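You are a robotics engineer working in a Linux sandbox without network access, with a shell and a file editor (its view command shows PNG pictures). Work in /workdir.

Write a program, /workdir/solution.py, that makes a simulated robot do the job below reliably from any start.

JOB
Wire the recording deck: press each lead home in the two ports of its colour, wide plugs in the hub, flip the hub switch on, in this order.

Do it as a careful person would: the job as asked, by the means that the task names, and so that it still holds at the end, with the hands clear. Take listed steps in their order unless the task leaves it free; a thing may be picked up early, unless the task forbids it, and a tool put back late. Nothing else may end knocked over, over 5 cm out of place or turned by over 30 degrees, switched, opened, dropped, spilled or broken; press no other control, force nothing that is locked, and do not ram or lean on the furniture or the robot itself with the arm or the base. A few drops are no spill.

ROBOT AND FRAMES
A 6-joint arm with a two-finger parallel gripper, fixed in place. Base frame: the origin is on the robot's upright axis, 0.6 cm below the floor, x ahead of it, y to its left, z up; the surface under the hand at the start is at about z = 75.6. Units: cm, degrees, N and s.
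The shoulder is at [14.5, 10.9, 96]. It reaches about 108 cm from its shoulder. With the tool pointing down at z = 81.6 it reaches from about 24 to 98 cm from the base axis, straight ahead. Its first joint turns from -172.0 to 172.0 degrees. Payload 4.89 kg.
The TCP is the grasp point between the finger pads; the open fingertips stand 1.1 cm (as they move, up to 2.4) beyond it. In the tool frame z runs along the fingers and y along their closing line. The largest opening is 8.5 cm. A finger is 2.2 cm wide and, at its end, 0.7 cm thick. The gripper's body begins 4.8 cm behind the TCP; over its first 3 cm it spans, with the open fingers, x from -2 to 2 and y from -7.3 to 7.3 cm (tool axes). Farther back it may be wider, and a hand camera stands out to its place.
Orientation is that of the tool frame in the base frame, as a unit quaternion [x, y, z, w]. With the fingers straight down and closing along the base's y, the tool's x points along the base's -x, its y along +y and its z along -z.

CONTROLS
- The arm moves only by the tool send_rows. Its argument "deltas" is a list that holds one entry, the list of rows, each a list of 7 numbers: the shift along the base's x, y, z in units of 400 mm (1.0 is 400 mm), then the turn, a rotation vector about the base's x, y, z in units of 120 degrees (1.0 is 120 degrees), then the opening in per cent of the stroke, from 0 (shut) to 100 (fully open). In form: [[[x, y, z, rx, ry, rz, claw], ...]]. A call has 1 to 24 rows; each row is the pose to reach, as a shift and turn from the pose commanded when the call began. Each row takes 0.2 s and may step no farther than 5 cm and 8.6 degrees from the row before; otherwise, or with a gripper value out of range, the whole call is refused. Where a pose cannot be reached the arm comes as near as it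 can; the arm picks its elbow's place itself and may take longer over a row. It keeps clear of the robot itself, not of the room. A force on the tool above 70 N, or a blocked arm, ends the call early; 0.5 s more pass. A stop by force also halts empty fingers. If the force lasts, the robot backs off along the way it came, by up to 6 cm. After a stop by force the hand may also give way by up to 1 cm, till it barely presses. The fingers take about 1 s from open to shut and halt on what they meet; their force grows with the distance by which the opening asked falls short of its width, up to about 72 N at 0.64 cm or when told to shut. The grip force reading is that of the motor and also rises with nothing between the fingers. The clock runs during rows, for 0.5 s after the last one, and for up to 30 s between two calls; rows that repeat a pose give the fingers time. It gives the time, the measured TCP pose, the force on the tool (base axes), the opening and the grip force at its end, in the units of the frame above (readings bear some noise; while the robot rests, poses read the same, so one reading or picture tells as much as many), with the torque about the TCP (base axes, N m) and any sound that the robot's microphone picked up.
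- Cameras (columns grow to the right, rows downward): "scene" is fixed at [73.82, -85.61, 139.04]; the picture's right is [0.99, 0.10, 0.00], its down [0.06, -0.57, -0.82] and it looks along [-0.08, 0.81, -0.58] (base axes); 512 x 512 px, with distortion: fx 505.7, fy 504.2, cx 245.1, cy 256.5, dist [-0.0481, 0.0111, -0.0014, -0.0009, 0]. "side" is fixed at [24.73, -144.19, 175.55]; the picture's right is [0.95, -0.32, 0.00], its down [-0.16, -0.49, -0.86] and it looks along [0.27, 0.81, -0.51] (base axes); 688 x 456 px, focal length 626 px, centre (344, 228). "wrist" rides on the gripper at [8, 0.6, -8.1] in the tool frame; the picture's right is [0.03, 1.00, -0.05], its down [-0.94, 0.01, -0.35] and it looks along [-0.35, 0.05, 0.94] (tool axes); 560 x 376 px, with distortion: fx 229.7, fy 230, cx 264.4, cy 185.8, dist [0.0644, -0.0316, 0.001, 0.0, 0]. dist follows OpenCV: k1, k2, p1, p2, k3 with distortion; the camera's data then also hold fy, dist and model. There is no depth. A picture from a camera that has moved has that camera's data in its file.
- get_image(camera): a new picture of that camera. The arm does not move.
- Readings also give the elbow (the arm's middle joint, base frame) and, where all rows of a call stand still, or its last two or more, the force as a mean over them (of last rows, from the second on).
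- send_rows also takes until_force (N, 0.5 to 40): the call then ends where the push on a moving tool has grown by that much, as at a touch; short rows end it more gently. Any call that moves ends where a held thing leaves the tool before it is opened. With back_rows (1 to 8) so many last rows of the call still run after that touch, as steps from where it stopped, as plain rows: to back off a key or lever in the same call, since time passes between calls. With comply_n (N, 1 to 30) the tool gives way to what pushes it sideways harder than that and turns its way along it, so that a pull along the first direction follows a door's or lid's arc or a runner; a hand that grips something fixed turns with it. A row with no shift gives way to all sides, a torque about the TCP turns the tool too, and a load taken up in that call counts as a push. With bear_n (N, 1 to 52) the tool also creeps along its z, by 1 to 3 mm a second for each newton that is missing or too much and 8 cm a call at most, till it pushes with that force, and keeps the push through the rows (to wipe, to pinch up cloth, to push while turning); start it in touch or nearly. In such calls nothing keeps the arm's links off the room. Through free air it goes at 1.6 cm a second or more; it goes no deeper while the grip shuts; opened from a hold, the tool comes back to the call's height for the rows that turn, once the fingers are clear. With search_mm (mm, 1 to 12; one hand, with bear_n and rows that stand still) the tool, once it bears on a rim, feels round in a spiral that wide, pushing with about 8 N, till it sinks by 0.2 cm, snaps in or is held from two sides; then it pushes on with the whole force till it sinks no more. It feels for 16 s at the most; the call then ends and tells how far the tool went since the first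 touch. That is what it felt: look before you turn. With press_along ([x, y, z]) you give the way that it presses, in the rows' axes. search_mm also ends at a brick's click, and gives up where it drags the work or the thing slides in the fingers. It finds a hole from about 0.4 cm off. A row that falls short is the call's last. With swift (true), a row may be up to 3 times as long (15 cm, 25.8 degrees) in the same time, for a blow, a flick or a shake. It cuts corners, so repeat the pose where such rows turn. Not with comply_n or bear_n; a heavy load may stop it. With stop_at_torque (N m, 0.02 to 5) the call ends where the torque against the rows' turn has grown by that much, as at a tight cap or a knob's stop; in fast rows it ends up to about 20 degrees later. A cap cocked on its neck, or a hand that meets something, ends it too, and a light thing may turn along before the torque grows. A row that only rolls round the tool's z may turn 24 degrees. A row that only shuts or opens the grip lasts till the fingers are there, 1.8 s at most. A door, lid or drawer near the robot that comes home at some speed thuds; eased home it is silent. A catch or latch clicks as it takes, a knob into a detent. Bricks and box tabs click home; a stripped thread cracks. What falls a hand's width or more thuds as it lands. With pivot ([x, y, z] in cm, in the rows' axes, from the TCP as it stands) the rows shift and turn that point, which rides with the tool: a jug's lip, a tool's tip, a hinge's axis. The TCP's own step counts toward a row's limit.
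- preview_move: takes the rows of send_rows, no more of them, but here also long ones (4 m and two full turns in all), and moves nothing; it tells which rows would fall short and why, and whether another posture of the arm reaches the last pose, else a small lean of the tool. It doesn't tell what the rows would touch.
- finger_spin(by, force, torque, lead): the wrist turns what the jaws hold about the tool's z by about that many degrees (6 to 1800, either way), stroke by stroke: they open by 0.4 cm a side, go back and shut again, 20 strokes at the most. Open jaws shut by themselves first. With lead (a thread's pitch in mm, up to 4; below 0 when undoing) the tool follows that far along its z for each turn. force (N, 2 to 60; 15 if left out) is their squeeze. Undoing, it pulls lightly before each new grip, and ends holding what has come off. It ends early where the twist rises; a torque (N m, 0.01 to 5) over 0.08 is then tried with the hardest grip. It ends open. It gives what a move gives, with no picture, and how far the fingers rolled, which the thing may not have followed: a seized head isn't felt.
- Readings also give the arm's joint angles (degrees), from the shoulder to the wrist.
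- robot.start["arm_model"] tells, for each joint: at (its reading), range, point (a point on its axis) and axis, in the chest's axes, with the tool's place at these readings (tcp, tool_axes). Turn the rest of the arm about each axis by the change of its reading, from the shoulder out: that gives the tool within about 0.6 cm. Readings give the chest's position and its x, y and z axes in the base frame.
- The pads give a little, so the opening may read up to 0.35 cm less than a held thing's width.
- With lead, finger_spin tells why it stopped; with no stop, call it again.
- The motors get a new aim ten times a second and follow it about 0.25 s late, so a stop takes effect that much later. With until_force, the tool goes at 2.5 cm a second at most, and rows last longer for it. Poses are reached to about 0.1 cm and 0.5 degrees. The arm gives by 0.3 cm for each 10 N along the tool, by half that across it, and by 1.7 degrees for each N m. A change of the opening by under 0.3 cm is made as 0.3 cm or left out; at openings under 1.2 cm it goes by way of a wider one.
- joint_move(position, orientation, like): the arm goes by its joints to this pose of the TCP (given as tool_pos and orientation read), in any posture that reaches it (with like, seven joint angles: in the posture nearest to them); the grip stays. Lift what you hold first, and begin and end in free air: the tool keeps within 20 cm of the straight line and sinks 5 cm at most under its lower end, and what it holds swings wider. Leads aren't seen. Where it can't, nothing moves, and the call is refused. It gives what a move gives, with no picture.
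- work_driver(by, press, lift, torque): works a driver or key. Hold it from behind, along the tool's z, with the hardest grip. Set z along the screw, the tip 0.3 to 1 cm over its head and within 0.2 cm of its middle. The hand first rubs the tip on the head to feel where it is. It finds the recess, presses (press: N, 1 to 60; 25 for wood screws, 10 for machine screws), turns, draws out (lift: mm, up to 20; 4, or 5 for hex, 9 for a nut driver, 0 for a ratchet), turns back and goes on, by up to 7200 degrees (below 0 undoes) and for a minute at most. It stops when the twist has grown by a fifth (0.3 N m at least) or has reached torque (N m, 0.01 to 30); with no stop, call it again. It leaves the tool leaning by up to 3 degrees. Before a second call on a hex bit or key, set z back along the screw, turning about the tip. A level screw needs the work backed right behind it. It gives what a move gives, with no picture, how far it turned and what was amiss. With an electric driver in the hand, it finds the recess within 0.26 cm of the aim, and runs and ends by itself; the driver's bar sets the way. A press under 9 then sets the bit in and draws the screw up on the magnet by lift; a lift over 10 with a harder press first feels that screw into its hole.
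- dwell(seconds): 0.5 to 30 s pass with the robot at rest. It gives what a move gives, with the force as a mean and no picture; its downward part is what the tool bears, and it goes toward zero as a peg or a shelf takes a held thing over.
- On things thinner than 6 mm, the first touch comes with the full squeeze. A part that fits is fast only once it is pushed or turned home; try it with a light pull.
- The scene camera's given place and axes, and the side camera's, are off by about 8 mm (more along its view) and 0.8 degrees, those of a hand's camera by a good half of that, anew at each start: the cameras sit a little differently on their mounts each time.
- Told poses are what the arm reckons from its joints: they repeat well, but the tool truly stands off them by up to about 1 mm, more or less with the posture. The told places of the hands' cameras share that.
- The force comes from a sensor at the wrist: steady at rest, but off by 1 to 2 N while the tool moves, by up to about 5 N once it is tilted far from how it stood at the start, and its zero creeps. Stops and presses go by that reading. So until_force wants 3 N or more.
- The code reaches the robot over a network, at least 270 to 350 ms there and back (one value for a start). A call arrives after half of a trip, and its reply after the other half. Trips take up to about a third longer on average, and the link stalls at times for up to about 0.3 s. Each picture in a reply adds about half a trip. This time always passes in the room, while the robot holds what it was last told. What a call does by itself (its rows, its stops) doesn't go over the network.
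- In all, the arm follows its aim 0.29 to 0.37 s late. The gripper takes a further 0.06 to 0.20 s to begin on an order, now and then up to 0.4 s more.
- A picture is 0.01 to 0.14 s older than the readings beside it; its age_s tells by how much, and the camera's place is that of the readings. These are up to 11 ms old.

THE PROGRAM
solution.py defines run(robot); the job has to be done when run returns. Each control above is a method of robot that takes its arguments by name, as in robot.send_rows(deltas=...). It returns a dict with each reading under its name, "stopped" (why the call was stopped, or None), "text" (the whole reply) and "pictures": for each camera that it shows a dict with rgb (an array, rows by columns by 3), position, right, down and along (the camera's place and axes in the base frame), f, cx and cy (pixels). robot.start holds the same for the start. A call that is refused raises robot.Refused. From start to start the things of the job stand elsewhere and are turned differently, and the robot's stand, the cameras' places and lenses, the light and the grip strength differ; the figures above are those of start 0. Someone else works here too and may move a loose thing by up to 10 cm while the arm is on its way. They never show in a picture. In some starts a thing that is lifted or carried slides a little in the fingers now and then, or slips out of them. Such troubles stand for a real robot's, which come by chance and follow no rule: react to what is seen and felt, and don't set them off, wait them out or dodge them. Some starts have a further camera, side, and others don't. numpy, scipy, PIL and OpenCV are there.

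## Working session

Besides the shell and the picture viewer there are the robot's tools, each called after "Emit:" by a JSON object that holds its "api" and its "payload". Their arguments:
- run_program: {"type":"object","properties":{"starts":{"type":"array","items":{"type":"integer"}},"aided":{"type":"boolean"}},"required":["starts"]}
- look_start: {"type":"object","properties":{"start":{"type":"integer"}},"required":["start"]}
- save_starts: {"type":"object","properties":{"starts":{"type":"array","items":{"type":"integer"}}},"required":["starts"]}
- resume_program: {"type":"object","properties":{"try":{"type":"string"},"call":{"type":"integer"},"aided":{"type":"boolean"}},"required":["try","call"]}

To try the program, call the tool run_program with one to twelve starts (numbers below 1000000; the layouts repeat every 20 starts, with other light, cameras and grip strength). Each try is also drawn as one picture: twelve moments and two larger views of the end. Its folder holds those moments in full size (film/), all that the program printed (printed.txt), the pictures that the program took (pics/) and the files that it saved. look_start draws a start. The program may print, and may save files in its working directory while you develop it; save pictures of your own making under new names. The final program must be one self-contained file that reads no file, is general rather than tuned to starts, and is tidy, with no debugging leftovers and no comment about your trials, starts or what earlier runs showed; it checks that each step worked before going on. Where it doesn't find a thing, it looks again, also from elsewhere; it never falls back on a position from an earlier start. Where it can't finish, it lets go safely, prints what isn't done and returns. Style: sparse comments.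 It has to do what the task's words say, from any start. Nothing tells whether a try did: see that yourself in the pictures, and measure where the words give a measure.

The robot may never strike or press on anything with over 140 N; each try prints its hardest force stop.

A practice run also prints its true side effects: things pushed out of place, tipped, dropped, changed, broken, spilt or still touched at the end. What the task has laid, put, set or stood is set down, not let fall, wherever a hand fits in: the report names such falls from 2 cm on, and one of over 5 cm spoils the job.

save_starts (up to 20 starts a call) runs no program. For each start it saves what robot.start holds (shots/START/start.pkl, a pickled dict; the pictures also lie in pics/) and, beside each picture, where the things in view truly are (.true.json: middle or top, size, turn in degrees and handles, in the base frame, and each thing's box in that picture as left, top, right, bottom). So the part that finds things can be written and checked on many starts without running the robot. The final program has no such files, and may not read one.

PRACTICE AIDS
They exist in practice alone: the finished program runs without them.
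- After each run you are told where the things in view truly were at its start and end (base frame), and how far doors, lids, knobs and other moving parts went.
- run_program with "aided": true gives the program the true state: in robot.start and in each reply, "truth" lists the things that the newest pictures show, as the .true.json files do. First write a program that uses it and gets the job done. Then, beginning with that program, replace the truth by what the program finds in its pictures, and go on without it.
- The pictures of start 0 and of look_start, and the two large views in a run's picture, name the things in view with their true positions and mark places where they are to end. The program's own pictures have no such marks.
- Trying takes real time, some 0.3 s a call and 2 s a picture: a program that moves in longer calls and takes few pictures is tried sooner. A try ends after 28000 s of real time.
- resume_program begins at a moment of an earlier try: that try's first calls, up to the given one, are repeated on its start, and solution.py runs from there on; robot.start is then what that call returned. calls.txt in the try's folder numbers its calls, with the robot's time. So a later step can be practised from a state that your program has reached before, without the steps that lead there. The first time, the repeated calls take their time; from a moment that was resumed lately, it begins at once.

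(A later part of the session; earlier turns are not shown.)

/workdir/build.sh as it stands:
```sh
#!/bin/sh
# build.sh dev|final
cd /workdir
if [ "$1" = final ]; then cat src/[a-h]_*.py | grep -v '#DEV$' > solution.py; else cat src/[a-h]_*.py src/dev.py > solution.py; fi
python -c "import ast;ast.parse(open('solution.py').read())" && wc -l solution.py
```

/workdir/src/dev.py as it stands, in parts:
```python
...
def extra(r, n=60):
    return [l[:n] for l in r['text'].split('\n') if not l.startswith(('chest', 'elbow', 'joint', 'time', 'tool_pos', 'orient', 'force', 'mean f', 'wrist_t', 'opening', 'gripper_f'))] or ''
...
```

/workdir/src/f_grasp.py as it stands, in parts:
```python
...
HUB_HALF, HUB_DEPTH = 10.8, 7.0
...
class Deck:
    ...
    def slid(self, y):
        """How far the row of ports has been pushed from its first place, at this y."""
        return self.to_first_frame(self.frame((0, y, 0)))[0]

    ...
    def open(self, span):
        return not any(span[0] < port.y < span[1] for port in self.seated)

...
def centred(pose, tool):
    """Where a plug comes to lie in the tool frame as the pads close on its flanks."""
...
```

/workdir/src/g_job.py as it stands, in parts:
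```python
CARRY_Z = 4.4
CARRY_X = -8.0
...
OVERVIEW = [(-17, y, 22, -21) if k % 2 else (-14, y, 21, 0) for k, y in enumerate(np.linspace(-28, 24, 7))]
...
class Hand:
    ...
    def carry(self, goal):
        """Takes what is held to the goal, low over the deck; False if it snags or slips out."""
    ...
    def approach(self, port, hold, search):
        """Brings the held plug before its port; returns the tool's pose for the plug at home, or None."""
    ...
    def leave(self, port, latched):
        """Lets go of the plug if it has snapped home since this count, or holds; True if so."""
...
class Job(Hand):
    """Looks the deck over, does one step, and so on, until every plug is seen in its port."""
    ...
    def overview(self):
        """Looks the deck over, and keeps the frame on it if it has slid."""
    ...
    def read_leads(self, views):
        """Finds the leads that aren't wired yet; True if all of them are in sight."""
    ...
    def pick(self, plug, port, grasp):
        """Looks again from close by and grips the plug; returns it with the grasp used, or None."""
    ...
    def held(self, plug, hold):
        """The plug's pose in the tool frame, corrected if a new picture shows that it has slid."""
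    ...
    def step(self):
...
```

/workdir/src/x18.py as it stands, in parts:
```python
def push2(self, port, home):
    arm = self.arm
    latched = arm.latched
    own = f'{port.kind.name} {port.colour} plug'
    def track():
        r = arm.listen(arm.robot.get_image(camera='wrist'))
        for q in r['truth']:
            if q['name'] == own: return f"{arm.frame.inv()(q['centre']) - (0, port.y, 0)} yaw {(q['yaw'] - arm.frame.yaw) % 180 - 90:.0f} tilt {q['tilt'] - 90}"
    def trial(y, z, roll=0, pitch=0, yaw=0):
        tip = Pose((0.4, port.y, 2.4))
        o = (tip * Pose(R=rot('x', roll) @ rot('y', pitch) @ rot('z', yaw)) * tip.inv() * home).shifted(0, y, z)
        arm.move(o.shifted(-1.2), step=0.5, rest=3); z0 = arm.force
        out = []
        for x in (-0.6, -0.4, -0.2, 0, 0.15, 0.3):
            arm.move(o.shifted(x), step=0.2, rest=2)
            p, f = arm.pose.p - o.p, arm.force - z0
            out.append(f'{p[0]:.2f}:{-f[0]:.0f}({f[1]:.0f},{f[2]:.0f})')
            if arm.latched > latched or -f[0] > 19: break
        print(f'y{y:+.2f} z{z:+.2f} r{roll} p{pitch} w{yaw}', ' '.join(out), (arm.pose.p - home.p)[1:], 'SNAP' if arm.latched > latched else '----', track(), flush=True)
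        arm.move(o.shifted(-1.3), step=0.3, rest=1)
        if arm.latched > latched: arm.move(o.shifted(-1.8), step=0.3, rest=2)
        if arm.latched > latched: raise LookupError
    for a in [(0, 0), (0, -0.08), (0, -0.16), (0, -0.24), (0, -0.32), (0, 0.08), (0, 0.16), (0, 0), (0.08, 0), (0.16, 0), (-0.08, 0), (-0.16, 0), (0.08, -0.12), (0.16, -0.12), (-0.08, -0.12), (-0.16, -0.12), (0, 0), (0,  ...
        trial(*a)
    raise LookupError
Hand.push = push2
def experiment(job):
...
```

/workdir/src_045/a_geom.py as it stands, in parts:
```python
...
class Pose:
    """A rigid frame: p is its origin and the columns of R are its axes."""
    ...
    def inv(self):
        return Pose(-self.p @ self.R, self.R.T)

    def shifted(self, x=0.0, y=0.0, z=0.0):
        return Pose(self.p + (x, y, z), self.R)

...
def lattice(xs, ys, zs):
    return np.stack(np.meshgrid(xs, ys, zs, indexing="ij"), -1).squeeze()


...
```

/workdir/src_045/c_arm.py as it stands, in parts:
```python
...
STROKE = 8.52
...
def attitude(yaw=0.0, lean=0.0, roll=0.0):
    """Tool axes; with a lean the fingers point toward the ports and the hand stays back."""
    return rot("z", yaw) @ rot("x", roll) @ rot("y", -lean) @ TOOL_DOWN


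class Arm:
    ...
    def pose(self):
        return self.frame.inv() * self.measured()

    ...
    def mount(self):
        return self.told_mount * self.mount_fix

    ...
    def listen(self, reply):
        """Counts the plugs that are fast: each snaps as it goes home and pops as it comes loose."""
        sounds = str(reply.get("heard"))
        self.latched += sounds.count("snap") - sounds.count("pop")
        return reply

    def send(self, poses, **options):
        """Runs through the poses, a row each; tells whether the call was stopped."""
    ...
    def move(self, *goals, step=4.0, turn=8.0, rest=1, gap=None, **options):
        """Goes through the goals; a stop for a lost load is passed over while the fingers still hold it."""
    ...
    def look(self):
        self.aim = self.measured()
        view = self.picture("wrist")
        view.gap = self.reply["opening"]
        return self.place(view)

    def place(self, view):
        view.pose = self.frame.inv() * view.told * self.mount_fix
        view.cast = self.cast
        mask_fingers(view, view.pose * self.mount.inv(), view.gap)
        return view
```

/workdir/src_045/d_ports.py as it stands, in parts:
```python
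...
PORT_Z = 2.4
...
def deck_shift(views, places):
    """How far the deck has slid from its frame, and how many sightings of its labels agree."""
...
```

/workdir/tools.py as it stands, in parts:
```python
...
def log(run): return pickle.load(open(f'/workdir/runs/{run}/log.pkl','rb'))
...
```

View /workdir/tmp/a.png

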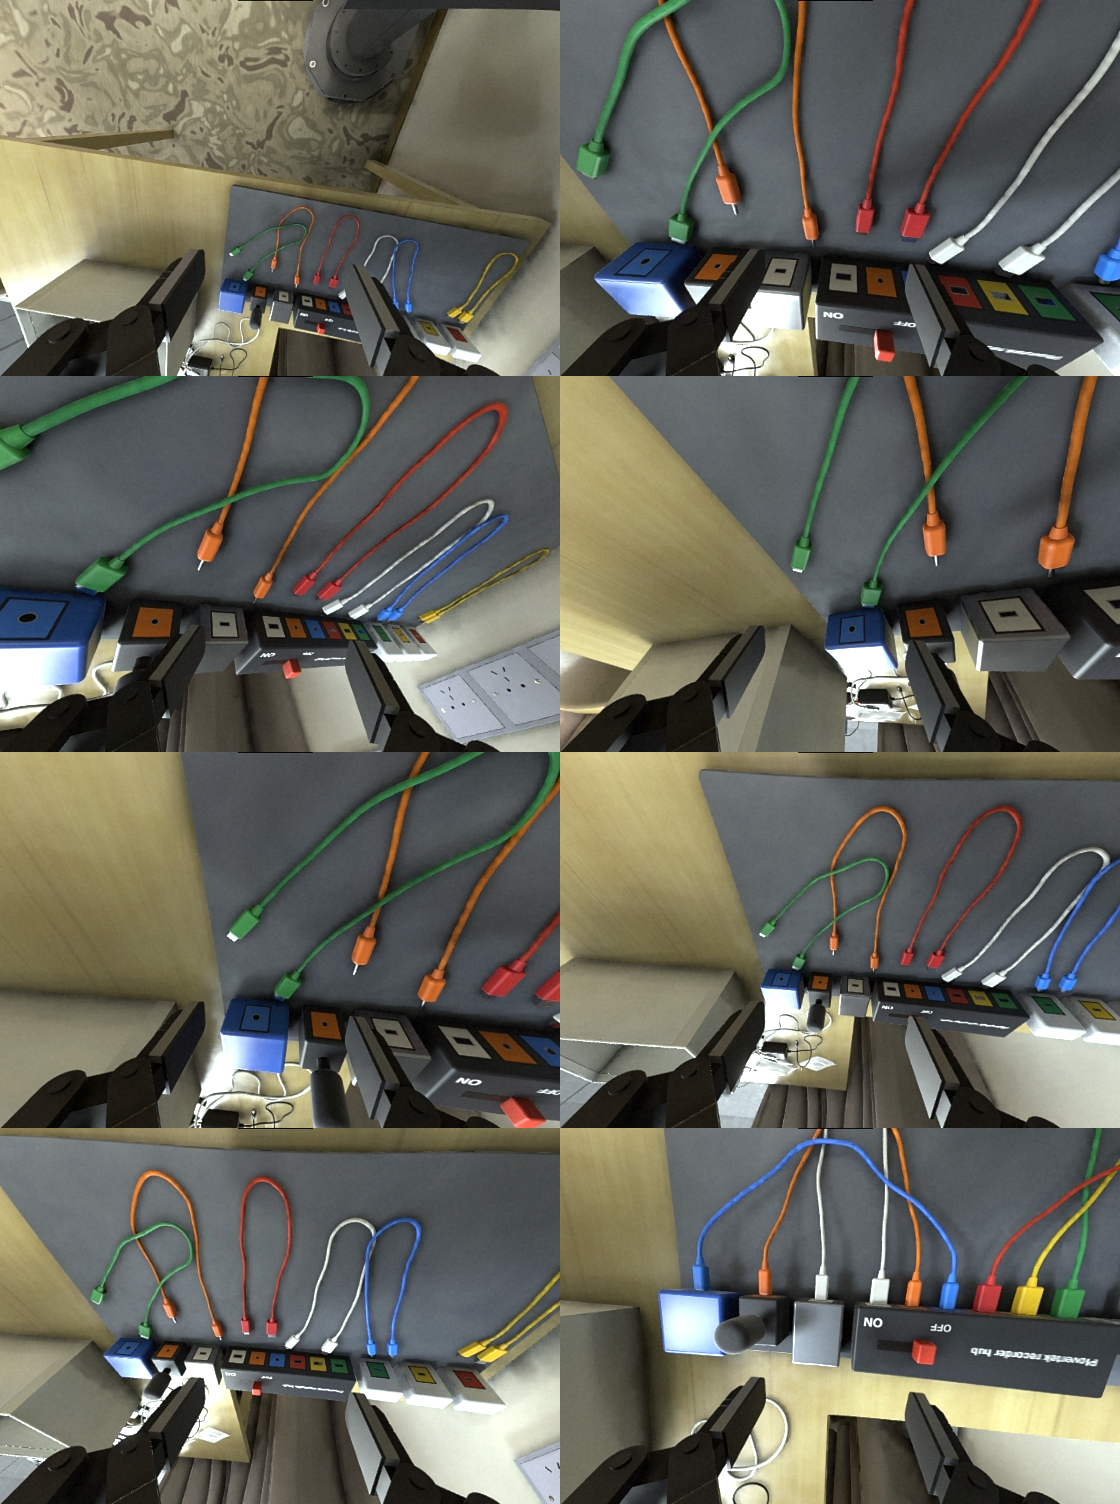

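```bash
cd /workdir && cat > t21.py <<'E'
from tools import *
np.set_printoptions(precision=2,suppress=True)
L=log('049_start42'); prev=L[0][2]; out=[]
for i,(n,k,r) in enumerate(L[1:],1):
    if n=='send_rows':
        rows=np.array(k['deltas'][0])[:,:3]*40
        last=rows[-1]-(rows[-2] if len(rows)>1 else 0); s=np.linalg.norm(last)
        if s>1.5 and len(k)==1 and L[i-1][0]=='get_image' and not r['stopped']:
            e=np.array(r['tool_pos'])-np.array(prev['tool_pos'])-rows[-1]
            out.append((len(rows),round(s,2),round(e@last/s,2),round(np.linalg.norm(e-(e@last)*last/s**2),2),round(r['time']-L[i-1][2].get('time',0),2)))
        prev=r
print(out[:40])
print(L[300][2]['text']); print(L[299][2]['text'])
E
python t21.py; grep -n -E "^round|^  -> " runs/049_start42/notes.txt | cut -c1-90 | sed -n 1,50p
```

```text
[(11, np.float64(3.85), np.float64(0.02), np.float64(0.04), 490.3), (9, np.float64(3.88), np.float64(0.02), np.float64(0.04), 554.6), (12, np.float64(3.92), np.float64(0.11), np.float64(0.06), 705.1), (12, np.float64(3.02), np.float64(0.08), np.float64(0.04), 781.5), (14, np.float64(3.75), np.float64(-0.0), np.float64(0.03), 821.4), (12, np.float64(3.23), np.float64(0.08), np.float64(0.08), 926.2), (12, np.float64(3.89), np.float64(-0.04), np.float64(0.04), 966.7), (12, np.float64(3.22), np.float64(0.09), np.float64(0.06), 1049.9), (8, np.float64(3.94), np.float64(0.01), np.float64(0.05), 1251.6), (12, np.float64(3.23), np.float64(-0.04), np.float64(0.06), 1368.3), (3, np.float64(3.38), np.float64(-0.0), np.float64(0.06), 1406.9), (13, np.float64(3.85), np.float64(0.07), np.float64(0.03), 1485.5), (12, np.float64(3.89), np.float64(0.04), np.float64(0.06), 1557.4), (3, np.float64(2.19), np.float64(-0.03), np.float64(0.05), 1561.7), (12, np.float64(3.8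), np.float64(0.02), np.float64(0.07), 1613.9), (14, np.float64(3.81), np.float64(0.04), np.float64(0.04), 1729.3), (11, np.float64(2.43), np.float64(0.02), np.float64(0.08), 1817.2), (4, np.float64(3.77), np.float64(0.03), np.float64(0.02), 1855.5), (8, np.float64(3.91), np.float64(-0.04), np.float64(0.01), 1992.7), (12, np.float64(3.08), np.float64(-0.05), np.float64(0.14), 2107.9), (11, np.float64(3.72), np.float64(0.05), np.float64(0.01), 2217.4), (12, np.float64(3.88), np.float64(0.06), np.float64(0.07), 2275.5), (12, np.float64(3.81), np.float64(0.02), np.float64(0.02), 2326.5), (12, np.float64(3.76), np.float64(0.02), np.float64(0.13), 2372.9), (12, np.float64(3.72), np.float64(0.05), np.float64(0.03), 2419.2), (11, np.float64(4.0), np.float64(0.01), np.float64(0.03), 2464.1), (11, np.float64(3.97), np.float64(0.05), np.float64(0.04), 2510.3), (12, np.float64(3.68), np.float64(0.03), np.float64(0.08), 2555.7), (12, np.float64(3.85), np.float64(0.1), np.float64(0.06), 2769.0), (1, np.float64(1.92), np.float64(0.01), np.float64(0.05), 2773.7), (13, np.float64(3.74), np.float64(0.03), np.float64(0.05), 2823.3), (11, np.float64(3.76), np.float64(0.14), np.float64(0.11), 2879.6), (12, np.float64(3.93), np.float64(0.08), np.float64(0.07), 2934.3), (13, np.float64(3.75), np.float64(0.03), np.float64(0.08), 2990.3)]
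taken
time: 695.8
tool_pos: [75.13, -35.06, 88.3]
orientation: [0.076, 0.997, 0.001, 0.001]
force: [-0.5, 0.6, 0.7]
mean force: [0.51, 0.15, 0.56]
wrist_torque: [-0.09, -0.04, 0.01]
opening: 8.51
gripper_force: 0.0
joint angles: [-36.9, 44.3, 0.0, 66.5, 110.8, 89.9, -28.2]
elbow: [30.18, -17.31, 126.41]
joints allow a turn about the tool's z of: [200.0, -140.0]
chest position: [-0.01, 0.02, 96.0]
chest axes: [[1.0, 0.0, 0.0], [0.0, 1.0, 0.0], [0.0, 0.0, 1.0]]
7:round 0 call 45 t 73 seated 0 latched 0 slid 0.0 0.0
9:  -> move green [-25.  26.]
16:round 1 call 75 t 156 seated 0 latched 0 slid 0.0 0.0
18:  -> move blue [-23.5 -25.5]
25:round 2 call 107 t 240 seated 0 latched 0 slid 0.0 0.0
27:  -> move orange [-25.5 -27. ]
34:round 3 call 139 t 321 seated 0 latched 0 slid 0.0 0.0
36:  -> move white [-24.  -14.5]
43:round 4 call 171 t 401 seated 0 latched 0 slid 0.0 0.0
47:  -> move green [-24.   11.5]
54:round 5 call 203 t 482 seated 0 latched 0 slid -0.0 0.0
58:  -> narrow green to 14.5
69:round 6 call 236 t 546 seated 1 latched 1 slid 0.0 0.4
72:  -> wide green to 8.5
84:round 7 call 270 t 613 seated 2 latched 2 slid 0.1 0.6
89:  -> move yellow [-25.   22.5]
96:round 8 call 300 t 696 seated 2 latched 2 slid 0.1 0.6
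100:  -> wide yellow to 5.1
115:round 9 call 338 t 774 seated 3 latched 3 slid 0.5 2.3
116:  -> draw back 6.2 [0.55 1.44 2.33]
119:round 10 call 357 t 812 seated 3 latched 3 slid -0.3 0.2
122:  -> narrow yellow to 21.0
148:round 11 call 410 t 919 seated 3 latched 3 slid 0.2 6.1
149:  -> draw back 8.5 [0.16 3.13 6.1 ]
152:round 12 call 429 t 958 seated 3 latched 3 slid -1.5 0.7
156:  -> narrow yellow to 21.0
175:round 13 call 473 t 1042 seated 4 latched 4 slid -1.2 4.7
176:  -> draw back 8.5 [-1.18  1.78  4.73]
179:round 14 call 492 t 1081 seated 4 latched 4 slid -2.2 1.2
181:  -> move white [-25.5 -22.5]
188:round 15 call 524 t 1162 seated 4 latched 4 slid -2.2 1.2
192:  -> move red [-24.5  -1.5]
199:round 16 call 553 t 1242 seated 4 latched 4 slid -2.2 1.2
205:  -> narrow red to 27.5
228:round 17 call 602 t 1361 seated 4 latched 4 slid -2.0 5.2
229:  -> draw back 8.5 [-1.99  1.6   5.2 ]
232:round 18 call 621 t 1400 seated 4 latched 4 slid -3.1 1.7
237:  -> wide white to -8.5
253:round 19 call 660 t 1477 seated 5 latched 5 slid -1.8 1.9
257:  -> narrow white to -14.5
270:round 20 call 695 t 1548 seated 6 latched 6 slid -1.4 2.0
275:  -> round orange to -5.1
283:round 21 call 723 t 1605 seated 6 latched 6 slid -1.4 2.0
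287:  -> round orange to -5.1
305:round 22 call 766 t 1720 seated 6 latched 6 slid -1.1 2.1
309:  -> round orange to -20.5
329:round 23 call 811 t 1810 seated 7 latched 7 slid 2.7 2.3
330:  -> draw back -0.7 [2.7  2.52 2.35]
333:round 24 call 830 t 1848 seated 7 latched 7 slid 0.3 -0.1
336:  -> round orange to -5.1
```

```bash
cd /workdir && sed -n '/^def deck_shift/,/^def [a-z]/p' src/d_ports.py; cat > src/x19.py <<'E'
def _tr(arm):
    r = arm.listen(arm.robot.get_image(camera='wrist'))
    return {q['name']: (np.array(q['centre']), q.get('tilt')) for q in r['truth'] if 'plug' in q['name']}
def wire2(self, plug, port, grasp):
    arm, deck = self.arm, self.deck
    plug, grasp = self.pick(plug, port, grasp)
    hold = centred(plug.pose, arm.pose); own = f'{port.kind.name} {port.colour} plug'
    waiting = Pose((CARRY_X, min(port.y, 25), CARRY_Z)) * hold.inv()
    self.carry(waiting); latched = arm.latched
    places = lattice(0, [p.y for p in deck.ports], PORT_Z)
    def rel():
        T = _tr(arm)
        try: return f"plug {(T[own][0] - T['narrow green plug'][0]) @ arm.frame.R - (0, port.y - 14.5, 0)} tilt {T[own][1] - 90} green {arm.frame.inv()(T['narrow green plug'][0]) - (-1.3, 14.5, 2.4)}"
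        except KeyError: return '?'
    def relocalise():
        views = []
        arm.move(arm.pose.shifted(x=-3), step=1, rest=0)
        for *place, lean in OVERVIEW[:2:-1]:
            arm.move(Pose(place, attitude(0, lean)) * Pose(-arm.mount.p), step=3, rest=2); views.append(arm.look())
        for k in range(2):
            shift, n = deck_shift([arm.place(v) for v in views], places)
            deck.frame = arm.frame = arm.frame * shift
            if k == 0: print('      deck', shift((0, port.y, 0)) - (0, port.y, 0), round(shift.yaw, 1), n, 'slid', round(deck.slid(port.y), 1), flush=True)
        arm.move(waiting, step=2, rest=2)
    def say(tag, o): print(f'   {tag}', arm.pose.p - o.p, (arm.force - z0).round(0), extra(arm.reply, 40), flush=True)
    def rows(o, r):
        arm.move(o.shifted(r[0]), step=0.7, rest=2); t0 = arm.reply['time']
        arm.send([o.shifted(k) for k in (*r[1:], r[-1])], swift=bool(abs(np.diff(r)).max() > 4.95))
        say(f'{r} t {arm.reply["time"] - t0:.1f}', o); print('     ', rel())
    def hammer(o, r):
        rows(o, (-0.1, 1.6, 1.2))
        for k in range(3):
            if arm.latched > latched: break
            if k == 0:
                arm.move(arm.pose); arm.move(gap=1.9, rest=4); say('open', o); print('     ', rel())
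                rear = Pose((arm.pose.p[0] - (1.3 + 1.1 + (hold.inv()((0, 0, 1.9)))[0]), *arm.pose.p[1:]), o.R)
                arm.move(rear.shifted(-0.4), step=0.5); arm.move(gap=0.9, rest=8); say(f"narrow {arm.reply['opening']}", rear); print('     ', rel())
            rows(rear, r); print('      opening', arm.reply['opening']); rear = Pose((arm.pose.p[0], *rear.p[1:]), o.R)
        raise LookupError
    for kind, r in TRIALS:
        hold = self.held(plug, hold); home = self.approach(port, hold, False); z0 = arm.force
        for x in np.arange(-0.65, 1, 0.25):
            arm.move(home.shifted(x), step=0.2, rest=2)
            if (arm.force - z0)[0] < -3.5: break
        say('probe', home); print('     ', rel())
        o = home.shifted(arm.pose.p[0] - home.p[0] + (arm.force - z0)[0] / 30)
        dict(R=rows, H=hammer)[kind](o, r)
        if arm.latched > latched:
            here = arm.pose.shifted(-max(deck.slid(port.y) + arm.pose.p[0] - home.p[0], 1))
            arm.move(here, step=0.2); say('pull', home)
            for k in range(3):
                if arm.latched > latched: arm.send([arm.pose.shifted(-3 - k), arm.pose.shifted(-1.5), arm.pose.shifted(-1.5)]); say('yank', home)
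            if arm.latched > latched: raise LookupError
        else:
            for k in range(3): arm.move(arm.pose.shifted(-0.25), step=0.2, rest=2); say('back', o)
        relocalise()
        if deck.slid(port.y) > 7: break
    raise LookupError
Job.wire = wire2
TRIALS = [('R', (-0.1, 4.7, 0, 1.2)), ('R', (-0.1, 8, -3, 1.2)), ('R', (-2.3, 2.6, 2.6, 0, 1.3)), ('H', (-2, 1.5, 1.2))]
def experiment(job):
    job.read_leads(job.overview()); job.step()
E
python mkres.py x19 1 049_start42:357
```

```text
def deck_shift(views, places):
    """How far the deck has slid from its frame, and how many sightings of its labels agree."""
    xs, ys = np.arange(-4.5, 6.1, 0.3), np.arange(-35, 35, 0.1)
    faces = [lattice(x, ys, PORT_Z + np.arange(-18, 19) / 10) for x in xs]
    likeness = np.float32([sum(np.nan_to_num(label_response(view, face))[:, 16:21].max(1) for view in views)
                           for face in faces])
    trials = lattice(np.arange(-4, 5.3, 0.2), np.arange(-5, 5.1, 0.2), np.arange(-0.12, 0.121, 0.006)).reshape(-1, 3)
    spots = np.stack([(trials[:, 1:2] + places[:, 1] - ys[0]) / 0.1,
                      (trials[:, :1] - trials[:, 2:] * places[:, 1] - xs[0]) / 0.3], -1)
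    guess = trials[sample(likeness, spots).sum(1).argmax()]

    def moved(x):
        return Pose((*x[:2], 0), rotvec((0, 0, x[2])))

    sights = [(view, place, np.array(sight)) for view in views for place in places
              for sight in label_sights(view, moved(guess)(place))]

    def residuals(x):
        misses = [(view.project(moved(x)(place)) - sight[:2]) @ sight[2:] for view, place, sight in sights]
        return np.r_[np.array(misses) / 0.2, (x - guess) / (0.3, 0.3, 0.015)]

    x = least_squares(residuals, guess, loss="cauchy", x_scale="jac").x
    note('  shift', guess * (1, 1, 27), x * (1, 1, 27), len(sights), (abs(residuals(x)[:-3]) < 2.5).sum()) #DEV
    return moved(x), np.sum(abs(residuals(x)[:-3]) < 2.5)
1941 solution.py
```

Emit:
{"api": "resume_program", "payload": {"try": "049_start42", "call": 356, "aided": true}}

```text
start 42: the program ran to its end; ended at 877 s after 36 calls; force stops 0; side effects: rd yellow b is still touched; picture: runs/051_start42/film.png
truly, at the start (base frame, cm): red lead middle [72.7, -12.0, 76.0]; wide red plug middle [82.3, -5.8, 76.2], turned -57.0 degrees; narrow red plug middle [81.9, -8.4, 76.2], turned -44.0 degrees; yellow lead middle [75.0, 17.0, 76.0]; wide yellow plug middle [85.8, 20.1, 76.2], turned -81.0 degrees; narrow yellow plug middle [85.7, 15.7, 76.2], turned -93.0 degrees; green lead middle [67.8, -31.7, 76.0]; wide green plug middle [78.8, -28.3, 76.2], turned -68.0 degrees; narrow green plug middle [78.1, -36.6, 76.2], turned -103.0 degrees; white lead middle [69.7, 0.0, 76.0]; wide white plug middle [80.4, -2.1, 76.2], turned -110.0 degrees; narrow white plug middle [79.8, -4.0, 76.2], turned -99.0 degrees; orange lead middle [66.3, -20.9, 76.0]; round orange plug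 middle [79.7, -21.2, 76.3], turned -106.0 degrees; round orange plug middle [72.2, -25.8, 76.3], turned -69.0 degrees; blue lead middle [72.9, 6.0, 76.0]
truly, at the end (base frame, cm): red lead middle [70.5, -12.5, 76.0]; wide red plug middle [79.4, -5.7, 76.2], turned -59.0 degrees; narrow red plug middle [80.1, -8.4, 76.2], turned -48.0 degrees; yellow lead middle [72.3, 6.8, 77.4]; wide yellow plug middle [81.9, -2.1, 78.1], turned 85.0 degrees; narrow yellow plug middle [83.0, 13.9, 78.2], turned 81.0 degrees; green lead middle [71.6, 5.1, 77.1]; wide green plug middle [82.1, 1.3, 78.1], turned 85.0 degrees; narrow green plug middle [82.5, 7.3, 78.1], turned 85.0 degrees; white lead middle [64.8, -19.9, 76.1]; wide white plug middle [75.4, -15.8, 76.2], turned -90.0 degrees; narrow white plug middle [75.8, -23.1, 76.2], turned -92.0 degrees; orange lead middle [61.7, -33.2, 76.1]; round orange plug middle [73.7, -29.7, 76.3], turned -100.0 degrees; round orange plug middle [71.0, -37.7, 76.3], turned -71.0 degrees; blue lead middle [64.4, -31.8, 76.0]
   probe [-0.37  0.02 -0.02] [-6. -0.  1.] 
      plug [-0.48  0.    0.1 ] tilt -1 green [-0.11  0.   -0.06]
   (-0.1, 4.7, 0, 1.2) t 1.9 [ 0.97  0.02 -0.04] [-6. -1.  1.] ['heard: snap']
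      plug [ 0.03 -0.02  0.1 ] tilt 0 green [ 0.09  0.03 -0.06]
   pull [-0.35  0.03 -0.04] [ 7.  1. -1.] 
   yank [-1.97  0.05 -0.05] [-6. -1.  1.] 
   yank [-3.73  0.09 -0.02] [-7.  0.  1.] 
EXC
```

```bash
cd /workdir; cat runs/051_start42/printed.txt | cut -c1-200
```

```text
   probe [-0.37  0.02 -0.02] [-6. -0.  1.] 
      plug [-0.48  0.    0.1 ] tilt -1 green [-0.11  0.   -0.06]
   (-0.1, 4.7, 0, 1.2) t 1.9 [ 0.97  0.02 -0.04] [-6. -1.  1.] ['heard: snap']
      plug [ 0.03 -0.02  0.1 ] tilt 0 green [ 0.09  0.03 -0.06]
   pull [-0.35  0.03 -0.04] [ 7.  1. -1.] 
   yank [-1.97  0.05 -0.05] [-6. -1.  1.] 
   yank [-3.73  0.09 -0.02] [-7.  0.  1.] 
EXC
```

```bash
cd /workdir && python - <<'E'
s=open('src/x19.py').read()
s=s.replace("arm.send([arm.pose.shifted(-3 - k), arm.pose.shifted(-1.5), arm.pose.shifted(-1.5)]); say('yank', home)","arm.send([arm.pose.shifted(-8 - 3 * k), arm.pose.shifted(2), arm.pose.shifted(-1.5), arm.pose.shifted(-1.5)], swift=True); say('yank', home)")
s=s.replace("            arm.move(here, step=0.2); say('pull', home)\n","").replace("for k in range(3):\n                if arm.latched > latched: arm.send","for k in range(2):\n                if arm.latched > latched: arm.send")
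s=s.replace("TRIALS = [('R', (-0.1, 4.7, 0, 1.2)), ('R', (-0.1, 8, -3, 1.2)), ('R', (-2.3, 2.6, 2.6, 0, 1.3)), ('H', (-2, 1.5, 1.2))]","TRIALS = [('R', (-0.1, 1.6, 1.05)), ('R', (-0.1, 1.6, 1.05)), ('R', (-2.3, 1.4, 1.2)), ('R', (-0.1, 4.7, 0, 1.2)), ('R', (-0.1, 1.6, 1.05)), ('R', (-0.1, 4.7, 0, 1.2))]")
open('src/x19.py','w').write(s)
E
python mkres.py x19 1 049_start42:357
```

```text
1941 solution.py
```

Emit:
{"api": "resume_program", "payload": {"try": "049_start42", "call": 356, "aided": true}}

```text
start 42: the program ran to its end; ended at 1069 s after 137 calls; force stops 0; side effects: rd yellow b is still touched; picture: runs/052_start42/film.png
truly, at the start (base frame, cm): red lead middle [72.7, -12.0, 76.0]; wide red plug middle [82.3, -5.8, 76.2], turned -57.0 degrees; narrow red plug middle [81.9, -8.4, 76.2], turned -44.0 degrees; yellow lead middle [75.0, 17.0, 76.0]; wide yellow plug middle [85.8, 20.1, 76.2], turned -81.0 degrees; narrow yellow plug middle [85.7, 15.7, 76.2], turned -93.0 degrees; green lead middle [67.8, -31.7, 76.0]; wide green plug middle [78.8, -28.3, 76.2], turned -68.0 degrees; narrow green plug middle [78.1, -36.6, 76.2], turned -103.0 degrees; white lead middle [69.7, 0.0, 76.0]; wide white plug middle [80.4, -2.1, 76.2], turned -110.0 degrees; narrow white plug middle [79.8, -4.0, 76.2], turned -99.0 degrees; orange lead middle [66.3, -20.9, 76.0]; round orange plug middle [79.7, -21.2, 76.3], turned -106.0 degrees; round orange plug middle [72.2, -25.8, 76.3], turned -69.0 degrees; blue lead middle [72.9, 6.0, 76.0]
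truly, at the end (base frame, cm): red lead middle [71.9, -12.3, 76.0]; wide red plug middle [81.1, -5.9, 76.2], turned -61.0 degrees; narrow red plug middle [81.9, -8.7, 76.2], turned -51.0 degrees; yellow lead middle [77.2, 7.4, 77.1]; wide yellow plug middle [85.7, -2.6, 78.1], turned 78.0 degrees; narrow yellow plug middle [88.6, 13.1, 78.1], turned 77.0 degrees; green lead middle [76.2, 5.1, 77.0]; wide green plug middle [86.3, 0.8, 78.1], turned 79.0 degrees; narrow green plug middle [87.4, 6.7, 78.1], turned 79.0 degrees; white lead middle [65.8, -19.1, 76.1]; wide white plug middle [76.8, -15.0, 76.2], turned -85.0 degrees; narrow white plug middle [76.5, -23.3, 76.2], turned -97.0 degrees; orange lead middle [62.2, -32.6, 75.8]; round orange plug middle [74.5, -29.1, 76.3], turned -103.0 degrees; round orange plug middle [71.0, -38.5, 75.1], turned -77.0 degrees; blue lead middle [65.0, -30.4, 76.0]
   probe [-0.55  0.04 -0.02] [-4.  0. -3.] 
      plug [-0.6   0.09  0.1 ] tilt 0 green [-0.11  0.   -0.06]
   (-0.1, 1.6, 1.05) t 1.7 [ 1.07  0.02 -0.04] [-0.  1. -2.] 
      plug [-0.39  0.02 -0.  ] tilt 0 green [ 0.6   0.01 -0.06]
   back [ 0.77  0.05 -0.06] [-1.  0. -1.] 
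   back [ 0.49  0.07 -0.05] [-0.  0. -0.] 
   back [ 0.26  0.1  -0.07] [-0.  0. -1.] 
      deck [ 0.85 -0.02  0.  ] -1.0 8 slid 0.8
   probe [-0.52 -0.02 -0.04] [-4.  0. -0.] 
      plug [-0.59 -0.01  0.1 ] tilt 0 green [-0.14  0.01 -0.06]
   (-0.1, 1.6, 1.05) t 1.7 [ 1.09  0.05 -0.05] [ 2.  1. -1.] 
      plug [-0.18 -0.04 -0.  ] tilt 0 green [ 0.45  0.11 -0.06]
   back [ 0.92  0.01 -0.04] [ 3.  1. -0.] 
   back [ 0.71  0.02 -0.05] [-0.  0.  1.] 
   back [ 0.49  0.02 -0.04] [ 1.  0. -0.] 
      deck [0.71 0.04 0.  ] -0.7 7 slid 1.6
   probe [-0.51  0.04 -0.03] [-5. -0. -2.] 
      plug [-0.58  0.    0.1 ] tilt 0 green [-0.18  0.04 -0.06]
   (-2.3, 1.4, 1.2) t 1.7 [ 1.03  0.07 -0.06] [-7. -0.  0.] 
      plug [-0.28  0.06  0.1 ] tilt 0 green [ 0.43  0.05 -0.06]
   back [ 0.98  0.06 -0.05] [ 3.  0. -1.] 
   back [ 0.74  0.07 -0.06] [ 0.  0. -0.] 
   back [ 0.52  0.07 -0.07] [0. 0. 0.] 
      deck [0.69 0.01 0.  ] -0.8 6 slid 2.3
   probe [-0.5   0.02 -0.09] [-5. -0. -0.] 
      plug [-0.47  0.03 -0.  ] tilt 1 green [-0.17  0.02 -0.06]
   (-0.1, 4.7, 0, 1.2) t 2.0 [ 0.99  0.01 -0.07] [-7. -0.  1.] ['heard: snap']
      plug [ 0.06 -0.07 -0.  ] tilt 0 green [ 0.12  0.08 -0.06]
   yank [-1.21  0.01 -0.12] [ 1.  0. -1.] ['heard: pop']
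      deck [ 1.08 -0.16  0.  ] -1.2 7 slid 3.3
   probe [-0.38  0.01 -0.06] [-7. -0. -2.] 
      plug [-0.49 -0.05 -0.  ] tilt 1 green [-0.08  0.05 -0.06]
   (-0.1, 1.6, 1.05) t 1.7 [ 1.1   0.03 -0.09] [ 1.  1. -3.] 
      plug [-0.19  0.01 -0.  ] tilt 1 green [ 0.53  0.08 -0.06]
   back [ 0.95  0.01 -0.07] [ 3.  1. -2.] 
   back [ 0.75  0.01 -0.09] [-0. -0. -1.] 
   back [ 0.55 -0.01 -0.08] [ 0. -0. -0.] 
      deck [0.79 0.   0.  ] -0.9 8 slid 4.1
   probe [-0.5   0.07 -0.  ] [-7. -0. -0.] 
      plug [-0.49 -0.04 -0.  ] tilt 0 green [-0.07  0.08 -0.06]
   (-0.1, 4.7, 0, 1.2) t 1.9 [ 1.06  0.   -0.  ] [-3. -0. -0.] ['heard: snap']
      plug [ 0.02 -0.02 -0.  ] tilt 0 green [ 0.15  0.02 -0.06]
   yank [-0.98  0.04 -0.04] [ 7.  2. -3.] 
   yank [-2.34  0.06 -0.03] [ 5.  1. -2.] 
EXC
```

```bash
cd /workdir; cat runs/052_start42/printed.txt | cut -c1-200
```

```text
   probe [-0.55  0.04 -0.02] [-4.  0. -3.] 
      plug [-0.6   0.09  0.1 ] tilt 0 green [-0.11  0.   -0.06]
   (-0.1, 1.6, 1.05) t 1.7 [ 1.07  0.02 -0.04] [-0.  1. -2.] 
      plug [-0.39  0.02 -0.  ] tilt 0 green [ 0.6   0.01 -0.06]
   back [ 0.77  0.05 -0.06] [-1.  0. -1.] 
   back [ 0.49  0.07 -0.05] [-0.  0. -0.] 
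   back [ 0.26  0.1  -0.07] [-0.  0. -1.] 
      deck [ 0.85 -0.02  0.  ] -1.0 8 slid 0.8
   probe [-0.52 -0.02 -0.04] [-4.  0. -0.] 
      plug [-0.59 -0.01  0.1 ] tilt 0 green [-0.14  0.01 -0.06]
   (-0.1, 1.6, 1.05) t 1.7 [ 1.09  0.05 -0.05] [ 2.  1. -1.] 
      plug [-0.18 -0.04 -0.  ] tilt 0 green [ 0.45  0.11 -0.06]
   back [ 0.92  0.01 -0.04] [ 3.  1. -0.] 
   back [ 0.71  0.02 -0.05] [-0.  0.  1.] 
   back [ 0.49  0.02 -0.04] [ 1.  0. -0.] 
      deck [0.71 0.04 0.  ] -0.7 7 slid 1.6
   probe [-0.51  0.04 -0.03] [-5. -0. -2.] 
      plug [-0.58  0.    0.1 ] tilt 0 green [-0.18  0.04 -0.06]
   (-2.3, 1.4, 1.2) t 1.7 [ 1.03  0.07 -0.06] [-7. -0.  0.] 
      plug [-0.28  0.06  0.1 ] tilt 0 green [ 0.43  0.05 -0.06]
   back [ 0.98  0.06 -0.05] [ 3.  0. -1.] 
   back [ 0.74  0.07 -0.06] [ 0.  0. -0.] 
   back [ 0.52  0.07 -0.07] [0. 0. 0.] 
      deck [0.69 0.01 0.  ] -0.8 6 slid 2.3
   probe [-0.5   0.02 -0.09] [-5. -0. -0.] 
      plug [-0.47  0.03 -0.  ] tilt 1 green [-0.17  0.02 -0.06]
   (-0.1, 4.7, 0, 1.2) t 2.0 [ 0.99  0.01 -0.07] [-7. -0.  1.] ['heard: snap']
      plug [ 0.06 -0.07 -0.  ] tilt 0 green [ 0.12  0.08 -0.06]
   yank [-1.21  0.01 -0.12] [ 1.  0. -1.] ['heard: pop']
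      deck [ 1.08 -0.16  0.  ] -1.2 7 slid 3.3
   probe [-0.38  0.01 -0.06] [-7. -0. -2.] 
      plug [-0.49 -0.05 -0.  ] tilt 1 green [-0.08  0.05 -0.06]
   (-0.1, 1.6, 1.05) t 1.7 [ 1.1   0.03 -0.09] [ 1.  1. -3.] 
      plug [-0.19  0.01 -0.  ] tilt 1 green [ 0.53  0.08 -0.06]
   back [ 0.95  0.01 -0.07] [ 3.  1. -2.] 
   back [ 0.75  0.01 -0.09] [-0. -0. -1.] 
   back [ 0.55 -0.01 -0.08] [ 0. -0. -0.] 
      deck [0.79 0.   0.  ] -0.9 8 slid 4.1
   probe [-0.5   0.07 -0.  ] [-7. -0. -0.] 
      plug [-0.49 -0.04 -0.  ] tilt 0 green [-0.07  0.08 -0.06]
   (-0.1, 4.7, 0, 1.2) t 1.9 [ 1.06  0.   -0.  ] [-3. -0. -0.] ['heard: snap']
      plug [ 0.02 -0.02 -0.  ] tilt 0 green [ 0.15  0.02 -0.06]
   yank [-0.98  0.04 -0.04] [ 7.  2. -3.] 
   yank [-2.34  0.06 -0.03] [ 5.  1. -2.] 
EXC
```

```bash
cd /workdir && python - <<'E'
s=open('src/x18.py').read()
a=s.index("    for a in [(0, 0),"); b=s.index("Hand.push")
s=s[:a]+'''    for a in [(-0.03, 0, 2), (-0.03, 0, 3.5), (-0.03, 0, 5), (-0.03, 0, 6.5), (-0.03, 0, 8), (-0.03, 0, -3.5)]:
        trial(*a)
    arm.move(home.shifted(-1.2), step=0.5, rest=3); z0 = arm.force
    arm.move(home.shifted(-0.35), step=0.2, rest=2)
    o = home.shifted(arm.pose.p[0] - home.p[0] + (arm.force - z0)[0] / 30)
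    for r in ((-0.1, 1.6, 1.05), (-0.1, 4.7, 0, 1.2), (-0.1, 4.7, 0, 1.2)):
        arm.move(o.shifted(r[0]), step=0.7, rest=2)
        arm.send([o.shifted(k) for k in (*r[1:], r[-1])])
        print(r, arm.pose.p - home.p, (arm.force - z0).round(0), extra(arm.reply), track())
        if arm.latched > latched: break
        here = arm.pose; arm.move(here, rest=2); f = arm.force; arm.move(here.shifted(z=0.3), rest=2); print('  lift', f - z0, arm.force - f, arm.pose.p - here.p)
    self.leave(port, latched)
    self.overview(); print('slid', [round(self.deck.slid(y), 2) for y in (-27, 0, 27)])
    F = arm.frame
    astride = Pose((HUB_DEPTH / 2, 6, 5.2), attitude(-90))
    arm.move(astride.shifted(z=8), gap=STROKE, rest=0)
    print('down', arm.move(astride.shifted(z=3), astride, step=0.5, until_force=6))
    arm.move(gap=0, rest=4); print('shut', arm.reply['opening'], arm.reply['gripper_force'], arm.force, arm.pose.p - astride.p)
    for k in range(1, 9):
        arm.move(astride.shifted(y=-0.35 * k), step=0.2, rest=2); print(k, arm.pose.p - astride.p, arm.force, arm.reply['opening'], extra(arm.reply))
        if arm.pose.p[1] - astride.p[1] < -1 or np.linalg.norm(arm.force) > 50: break
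    arm.move(arm.pose); arm.move(gap=STROKE, rest=3); arm.move(arm.pose.shifted(z=8), step=2)
    self.overview(); D = F.inv() * arm.frame; print('moved', D((0, 27.5, 0)), D.yaw)
    raise LookupError
'''+s[b:]
open('src/x18.py','w').write(s)
E
python mkres.py x18 1 049_start47:605
```

```text
1941 solution.py
```

Emit:
{"api": "resume_program", "payload": {"try": "049_start47", "call": 604, "aided": true}}

```text
start 47: the program ran to its end; ended at 1561 s after 129 calls; force stops 0; side effects: none; picture: runs/053_start47/film.png
truly, at the start (base frame, cm): red lead middle [63.4, 5.5, 76.1]; wide red plug middle [75.0, 4.0, 76.1], turned -107.0 degrees; narrow red plug middle [72.6, 2.3, 76.1], turned -84.0 degrees; yellow lead middle [64.3, 35.6, 75.9]; wide yellow plug middle [73.7, 33.2, 76.1], turned -149.0 degrees; narrow yellow plug middle [73.6, 28.7, 76.1], turned -124.0 degrees; green lead middle [58.6, -19.6, 75.9]; wide green plug middle [69.3, -15.8, 76.1], turned -92.0 degrees; narrow green plug middle [68.3, -22.0, 76.1], turned -45.0 degrees; white lead middle [63.1, 10.0, 76.0]; wide white plug middle [74.1, 13.4, 76.1], turned -70.0 degrees; narrow white plug middle [73.3, 10.4, 76.1], turned -89.0 degrees; orange lead middle [59.4, -4.4, 75.9]; round orange plug middle [70.9, -3.1, 76.2], turned -100.0 degrees; round orange plug middle [68.7, -9.4, 76.2], turned -139.0 degrees; blue lead middle [64.0, 18.1, 75.9]
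truly, at the end (base frame, cm): red lead middle [58.9, 15.0, 76.0]; wide red plug middle [63.6, 5.2, 76.1], turned 26.0 degrees; narrow red plug middle [61.7, 4.6, 76.1], turned 12.0 degrees; green lead middle [66.2, 15.4, 77.4]; wide green plug middle [76.7, 15.1, 78.1], turned 97.0 degrees; narrow green plug middle [76.3, 21.2, 78.1], turned 92.0 degrees; white lead middle [67.1, -6.1, 77.3]; wide white plug middle [77.6, -1.8, 78.1], turned -86.0 degrees; narrow white plug middle [77.8, -7.8, 78.1], turned -87.0 degrees; orange lead middle [67.6, -7.3, 77.3]; round orange plug middle [77.7, 1.6, 78.1], turned -87.0 degrees; round orange plug middle [78.5, -13.7, 78.1], turned -87.0 degrees; blue lead middle [62.1, -19.5, 75.9]; round blue plug middle [73.1, -15.7, 76.2], turned -87.0 degrees; round blue plug middle [73.0, -23.0, 76.2], turned -92.0 degrees; hub switch middle [82.2, 2.3, 81.5], slid to 0.0 (shut 0.0, open 3.0)
truly, parts that move: hub switch slides from 0 (shut) to 30 (open) mm: 0 at the start, 0 to 0 on the way, 0 at the end
y-0.03 z+0.00 r2 p0 w0 -0.64:2(-0,-2) -0.54:6(1,0) -0.45:11(-0,1) -0.34:14(-2,1) -0.29:18(-3,3) -0.24:18(-3,3) [-0.14 -0.01] ---- [-1.68 -0.02  2.48] yaw -0 tilt -1
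y-0.03 z+0.00 r3.5 p0 w0 -0.64:3(-0,0) -0.53:6(-1,2) -0.48:10(0,3) -0.35:13(0,3) -0.29:17(-2,4) -0.28:18(-2,4) [-0.16 -0.01] ---- [-1.68 -0.02  2.48] yaw -0 tilt -1
y-0.03 z+0.00 r5 p0 w0 -0.64:3(1,-1) -0.52:6(1,-0) -0.46:9(-0,1) -0.34:13(0,3) -0.30:18(-2,3) -0.29:22(-2,4) [-0.23 -0.  ] ---- [-1.68 -0.02  2.48] yaw -0 tilt -1
y-0.03 z+0.00 r6.5 p0 w0 -0.65:3(-0,-2) -0.50:6(-0,-1) -0.46:10(-1,0) -0.40:14(-1,1) -0.29:17(-2,2) -0.28:23(-3,3) [-0.28 -0.02] ---- [-1.78 -0.01  2.48] yaw -0 tilt -1
y-0.03 z+0.00 r8 p0 w0 -0.62:2(0,-1) -0.51:5(0,0) -0.46:9(-0,1) -0.36:13(-1,1) -0.35:18(-2,3) -0.33:22(-2,4) [-0.32 -0.01] ---- [-1.78 -0.01  2.48] yaw -0 tilt -1
y-0.03 z+0.00 r-3.5 p0 w0 -0.62:2(0,0) -0.48:5(0,0) -0.45:10(-1,1) -0.38:13(-1,2) -0.30:15(-2,2) -0.26:18(-2,3) [ 0.11 -0.01] ---- [-1.68 -0.02  2.48] yaw -0 tilt -1
(-0.1, 1.6, 1.05) [ 0.11 -0.04 -0.05] [-7. -2.  2.] ['heard: snap'] [-1.28 -0.04  2.48] yaw -0 tilt 0
slid [np.float64(0.0), np.float64(0.0), np.float64(0.0)]
down False
shut 6.6 74.9 [-2.72 -0.96  3.04] [-0.12 -0.01 -0.09]
1 [-0.11  0.   -0.14] [-4.05  6.86  2.5 ] 6.6 
2 [-0.11 -0.02 -0.14] [-3.47 13.7   2.  ] 6.6 
3 [-0.09 -0.09 -0.13] [-3.66 22.84  2.59] 6.6 
4 [-0.12 -0.2  -0.07] [-4.45 30.32  3.39] 6.6 
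5 [-0.11 -0.38 -0.09] [-1.63 34.51  2.75] 6.6 
6 [-0.1  -0.67 -0.08] [-1.2  35.92  2.42] 6.6 
7 [-0.05 -1.1  -0.08] [-1.25 33.33  2.12] 6.6 
moved [ 0.28 26.8  -0.  ] -0.4337297978277645
EXC
```

```bash
cd /workdir; cat runs/053_start47/printed.txt | cut -c1-200
```

```text
y-0.03 z+0.00 r2 p0 w0 -0.64:2(-0,-2) -0.54:6(1,0) -0.45:11(-0,1) -0.34:14(-2,1) -0.29:18(-3,3) -0.24:18(-3,3) [-0.14 -0.01] ---- [-1.68 -0.02  2.48] yaw -0 tilt -1
y-0.03 z+0.00 r3.5 p0 w0 -0.64:3(-0,0) -0.53:6(-1,2) -0.48:10(0,3) -0.35:13(0,3) -0.29:17(-2,4) -0.28:18(-2,4) [-0.16 -0.01] ---- [-1.68 -0.02  2.48] yaw -0 tilt -1
y-0.03 z+0.00 r5 p0 w0 -0.64:3(1,-1) -0.52:6(1,-0) -0.46:9(-0,1) -0.34:13(0,3) -0.30:18(-2,3) -0.29:22(-2,4) [-0.23 -0.  ] ---- [-1.68 -0.02  2.48] yaw -0 tilt -1
y-0.03 z+0.00 r6.5 p0 w0 -0.65:3(-0,-2) -0.50:6(-0,-1) -0.46:10(-1,0) -0.40:14(-1,1) -0.29:17(-2,2) -0.28:23(-3,3) [-0.28 -0.02] ---- [-1.78 -0.01  2.48] yaw -0 tilt -1
y-0.03 z+0.00 r8 p0 w0 -0.62:2(0,-1) -0.51:5(0,0) -0.46:9(-0,1) -0.36:13(-1,1) -0.35:18(-2,3) -0.33:22(-2,4) [-0.32 -0.01] ---- [-1.78 -0.01  2.48] yaw -0 tilt -1
y-0.03 z+0.00 r-3.5 p0 w0 -0.62:2(0,0) -0.48:5(0,0) -0.45:10(-1,1) -0.38:13(-1,2) -0.30:15(-2,2) -0.26:18(-2,3) [ 0.11 -0.01] ---- [-1.68 -0.02  2.48] yaw -0 tilt -1
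(-0.1, 1.6, 1.05) [ 0.11 -0.04 -0.05] [-7. -2.  2.] ['heard: snap'] [-1.28 -0.04  2.48] yaw -0 tilt 0
slid [np.float64(0.0), np.float64(0.0), np.float64(0.0)]
down False
shut 6.6 74.9 [-2.72 -0.96  3.04] [-0.12 -0.01 -0.09]
1 [-0.11  0.   -0.14] [-4.05  6.86  2.5 ] 6.6 
2 [-0.11 -0.02 -0.14] [-3.47 13.7   2.  ] 6.6 
3 [-0.09 -0.09 -0.13] [-3.66 22.84  2.59] 6.6 
4 [-0.12 -0.2  -0.07] [-4.45 30.32  3.39] 6.6 
5 [-0.11 -0.38 -0.09] [-1.63 34.51  2.75] 6.6 
6 [-0.1  -0.67 -0.08] [-1.2  35.92  2.42] 6.6 
7 [-0.05 -1.1  -0.08] [-1.25 33.33  2.12] 6.6 
moved [ 0.28 26.8  -0.  ] -0.4337297978277645
EXC
```

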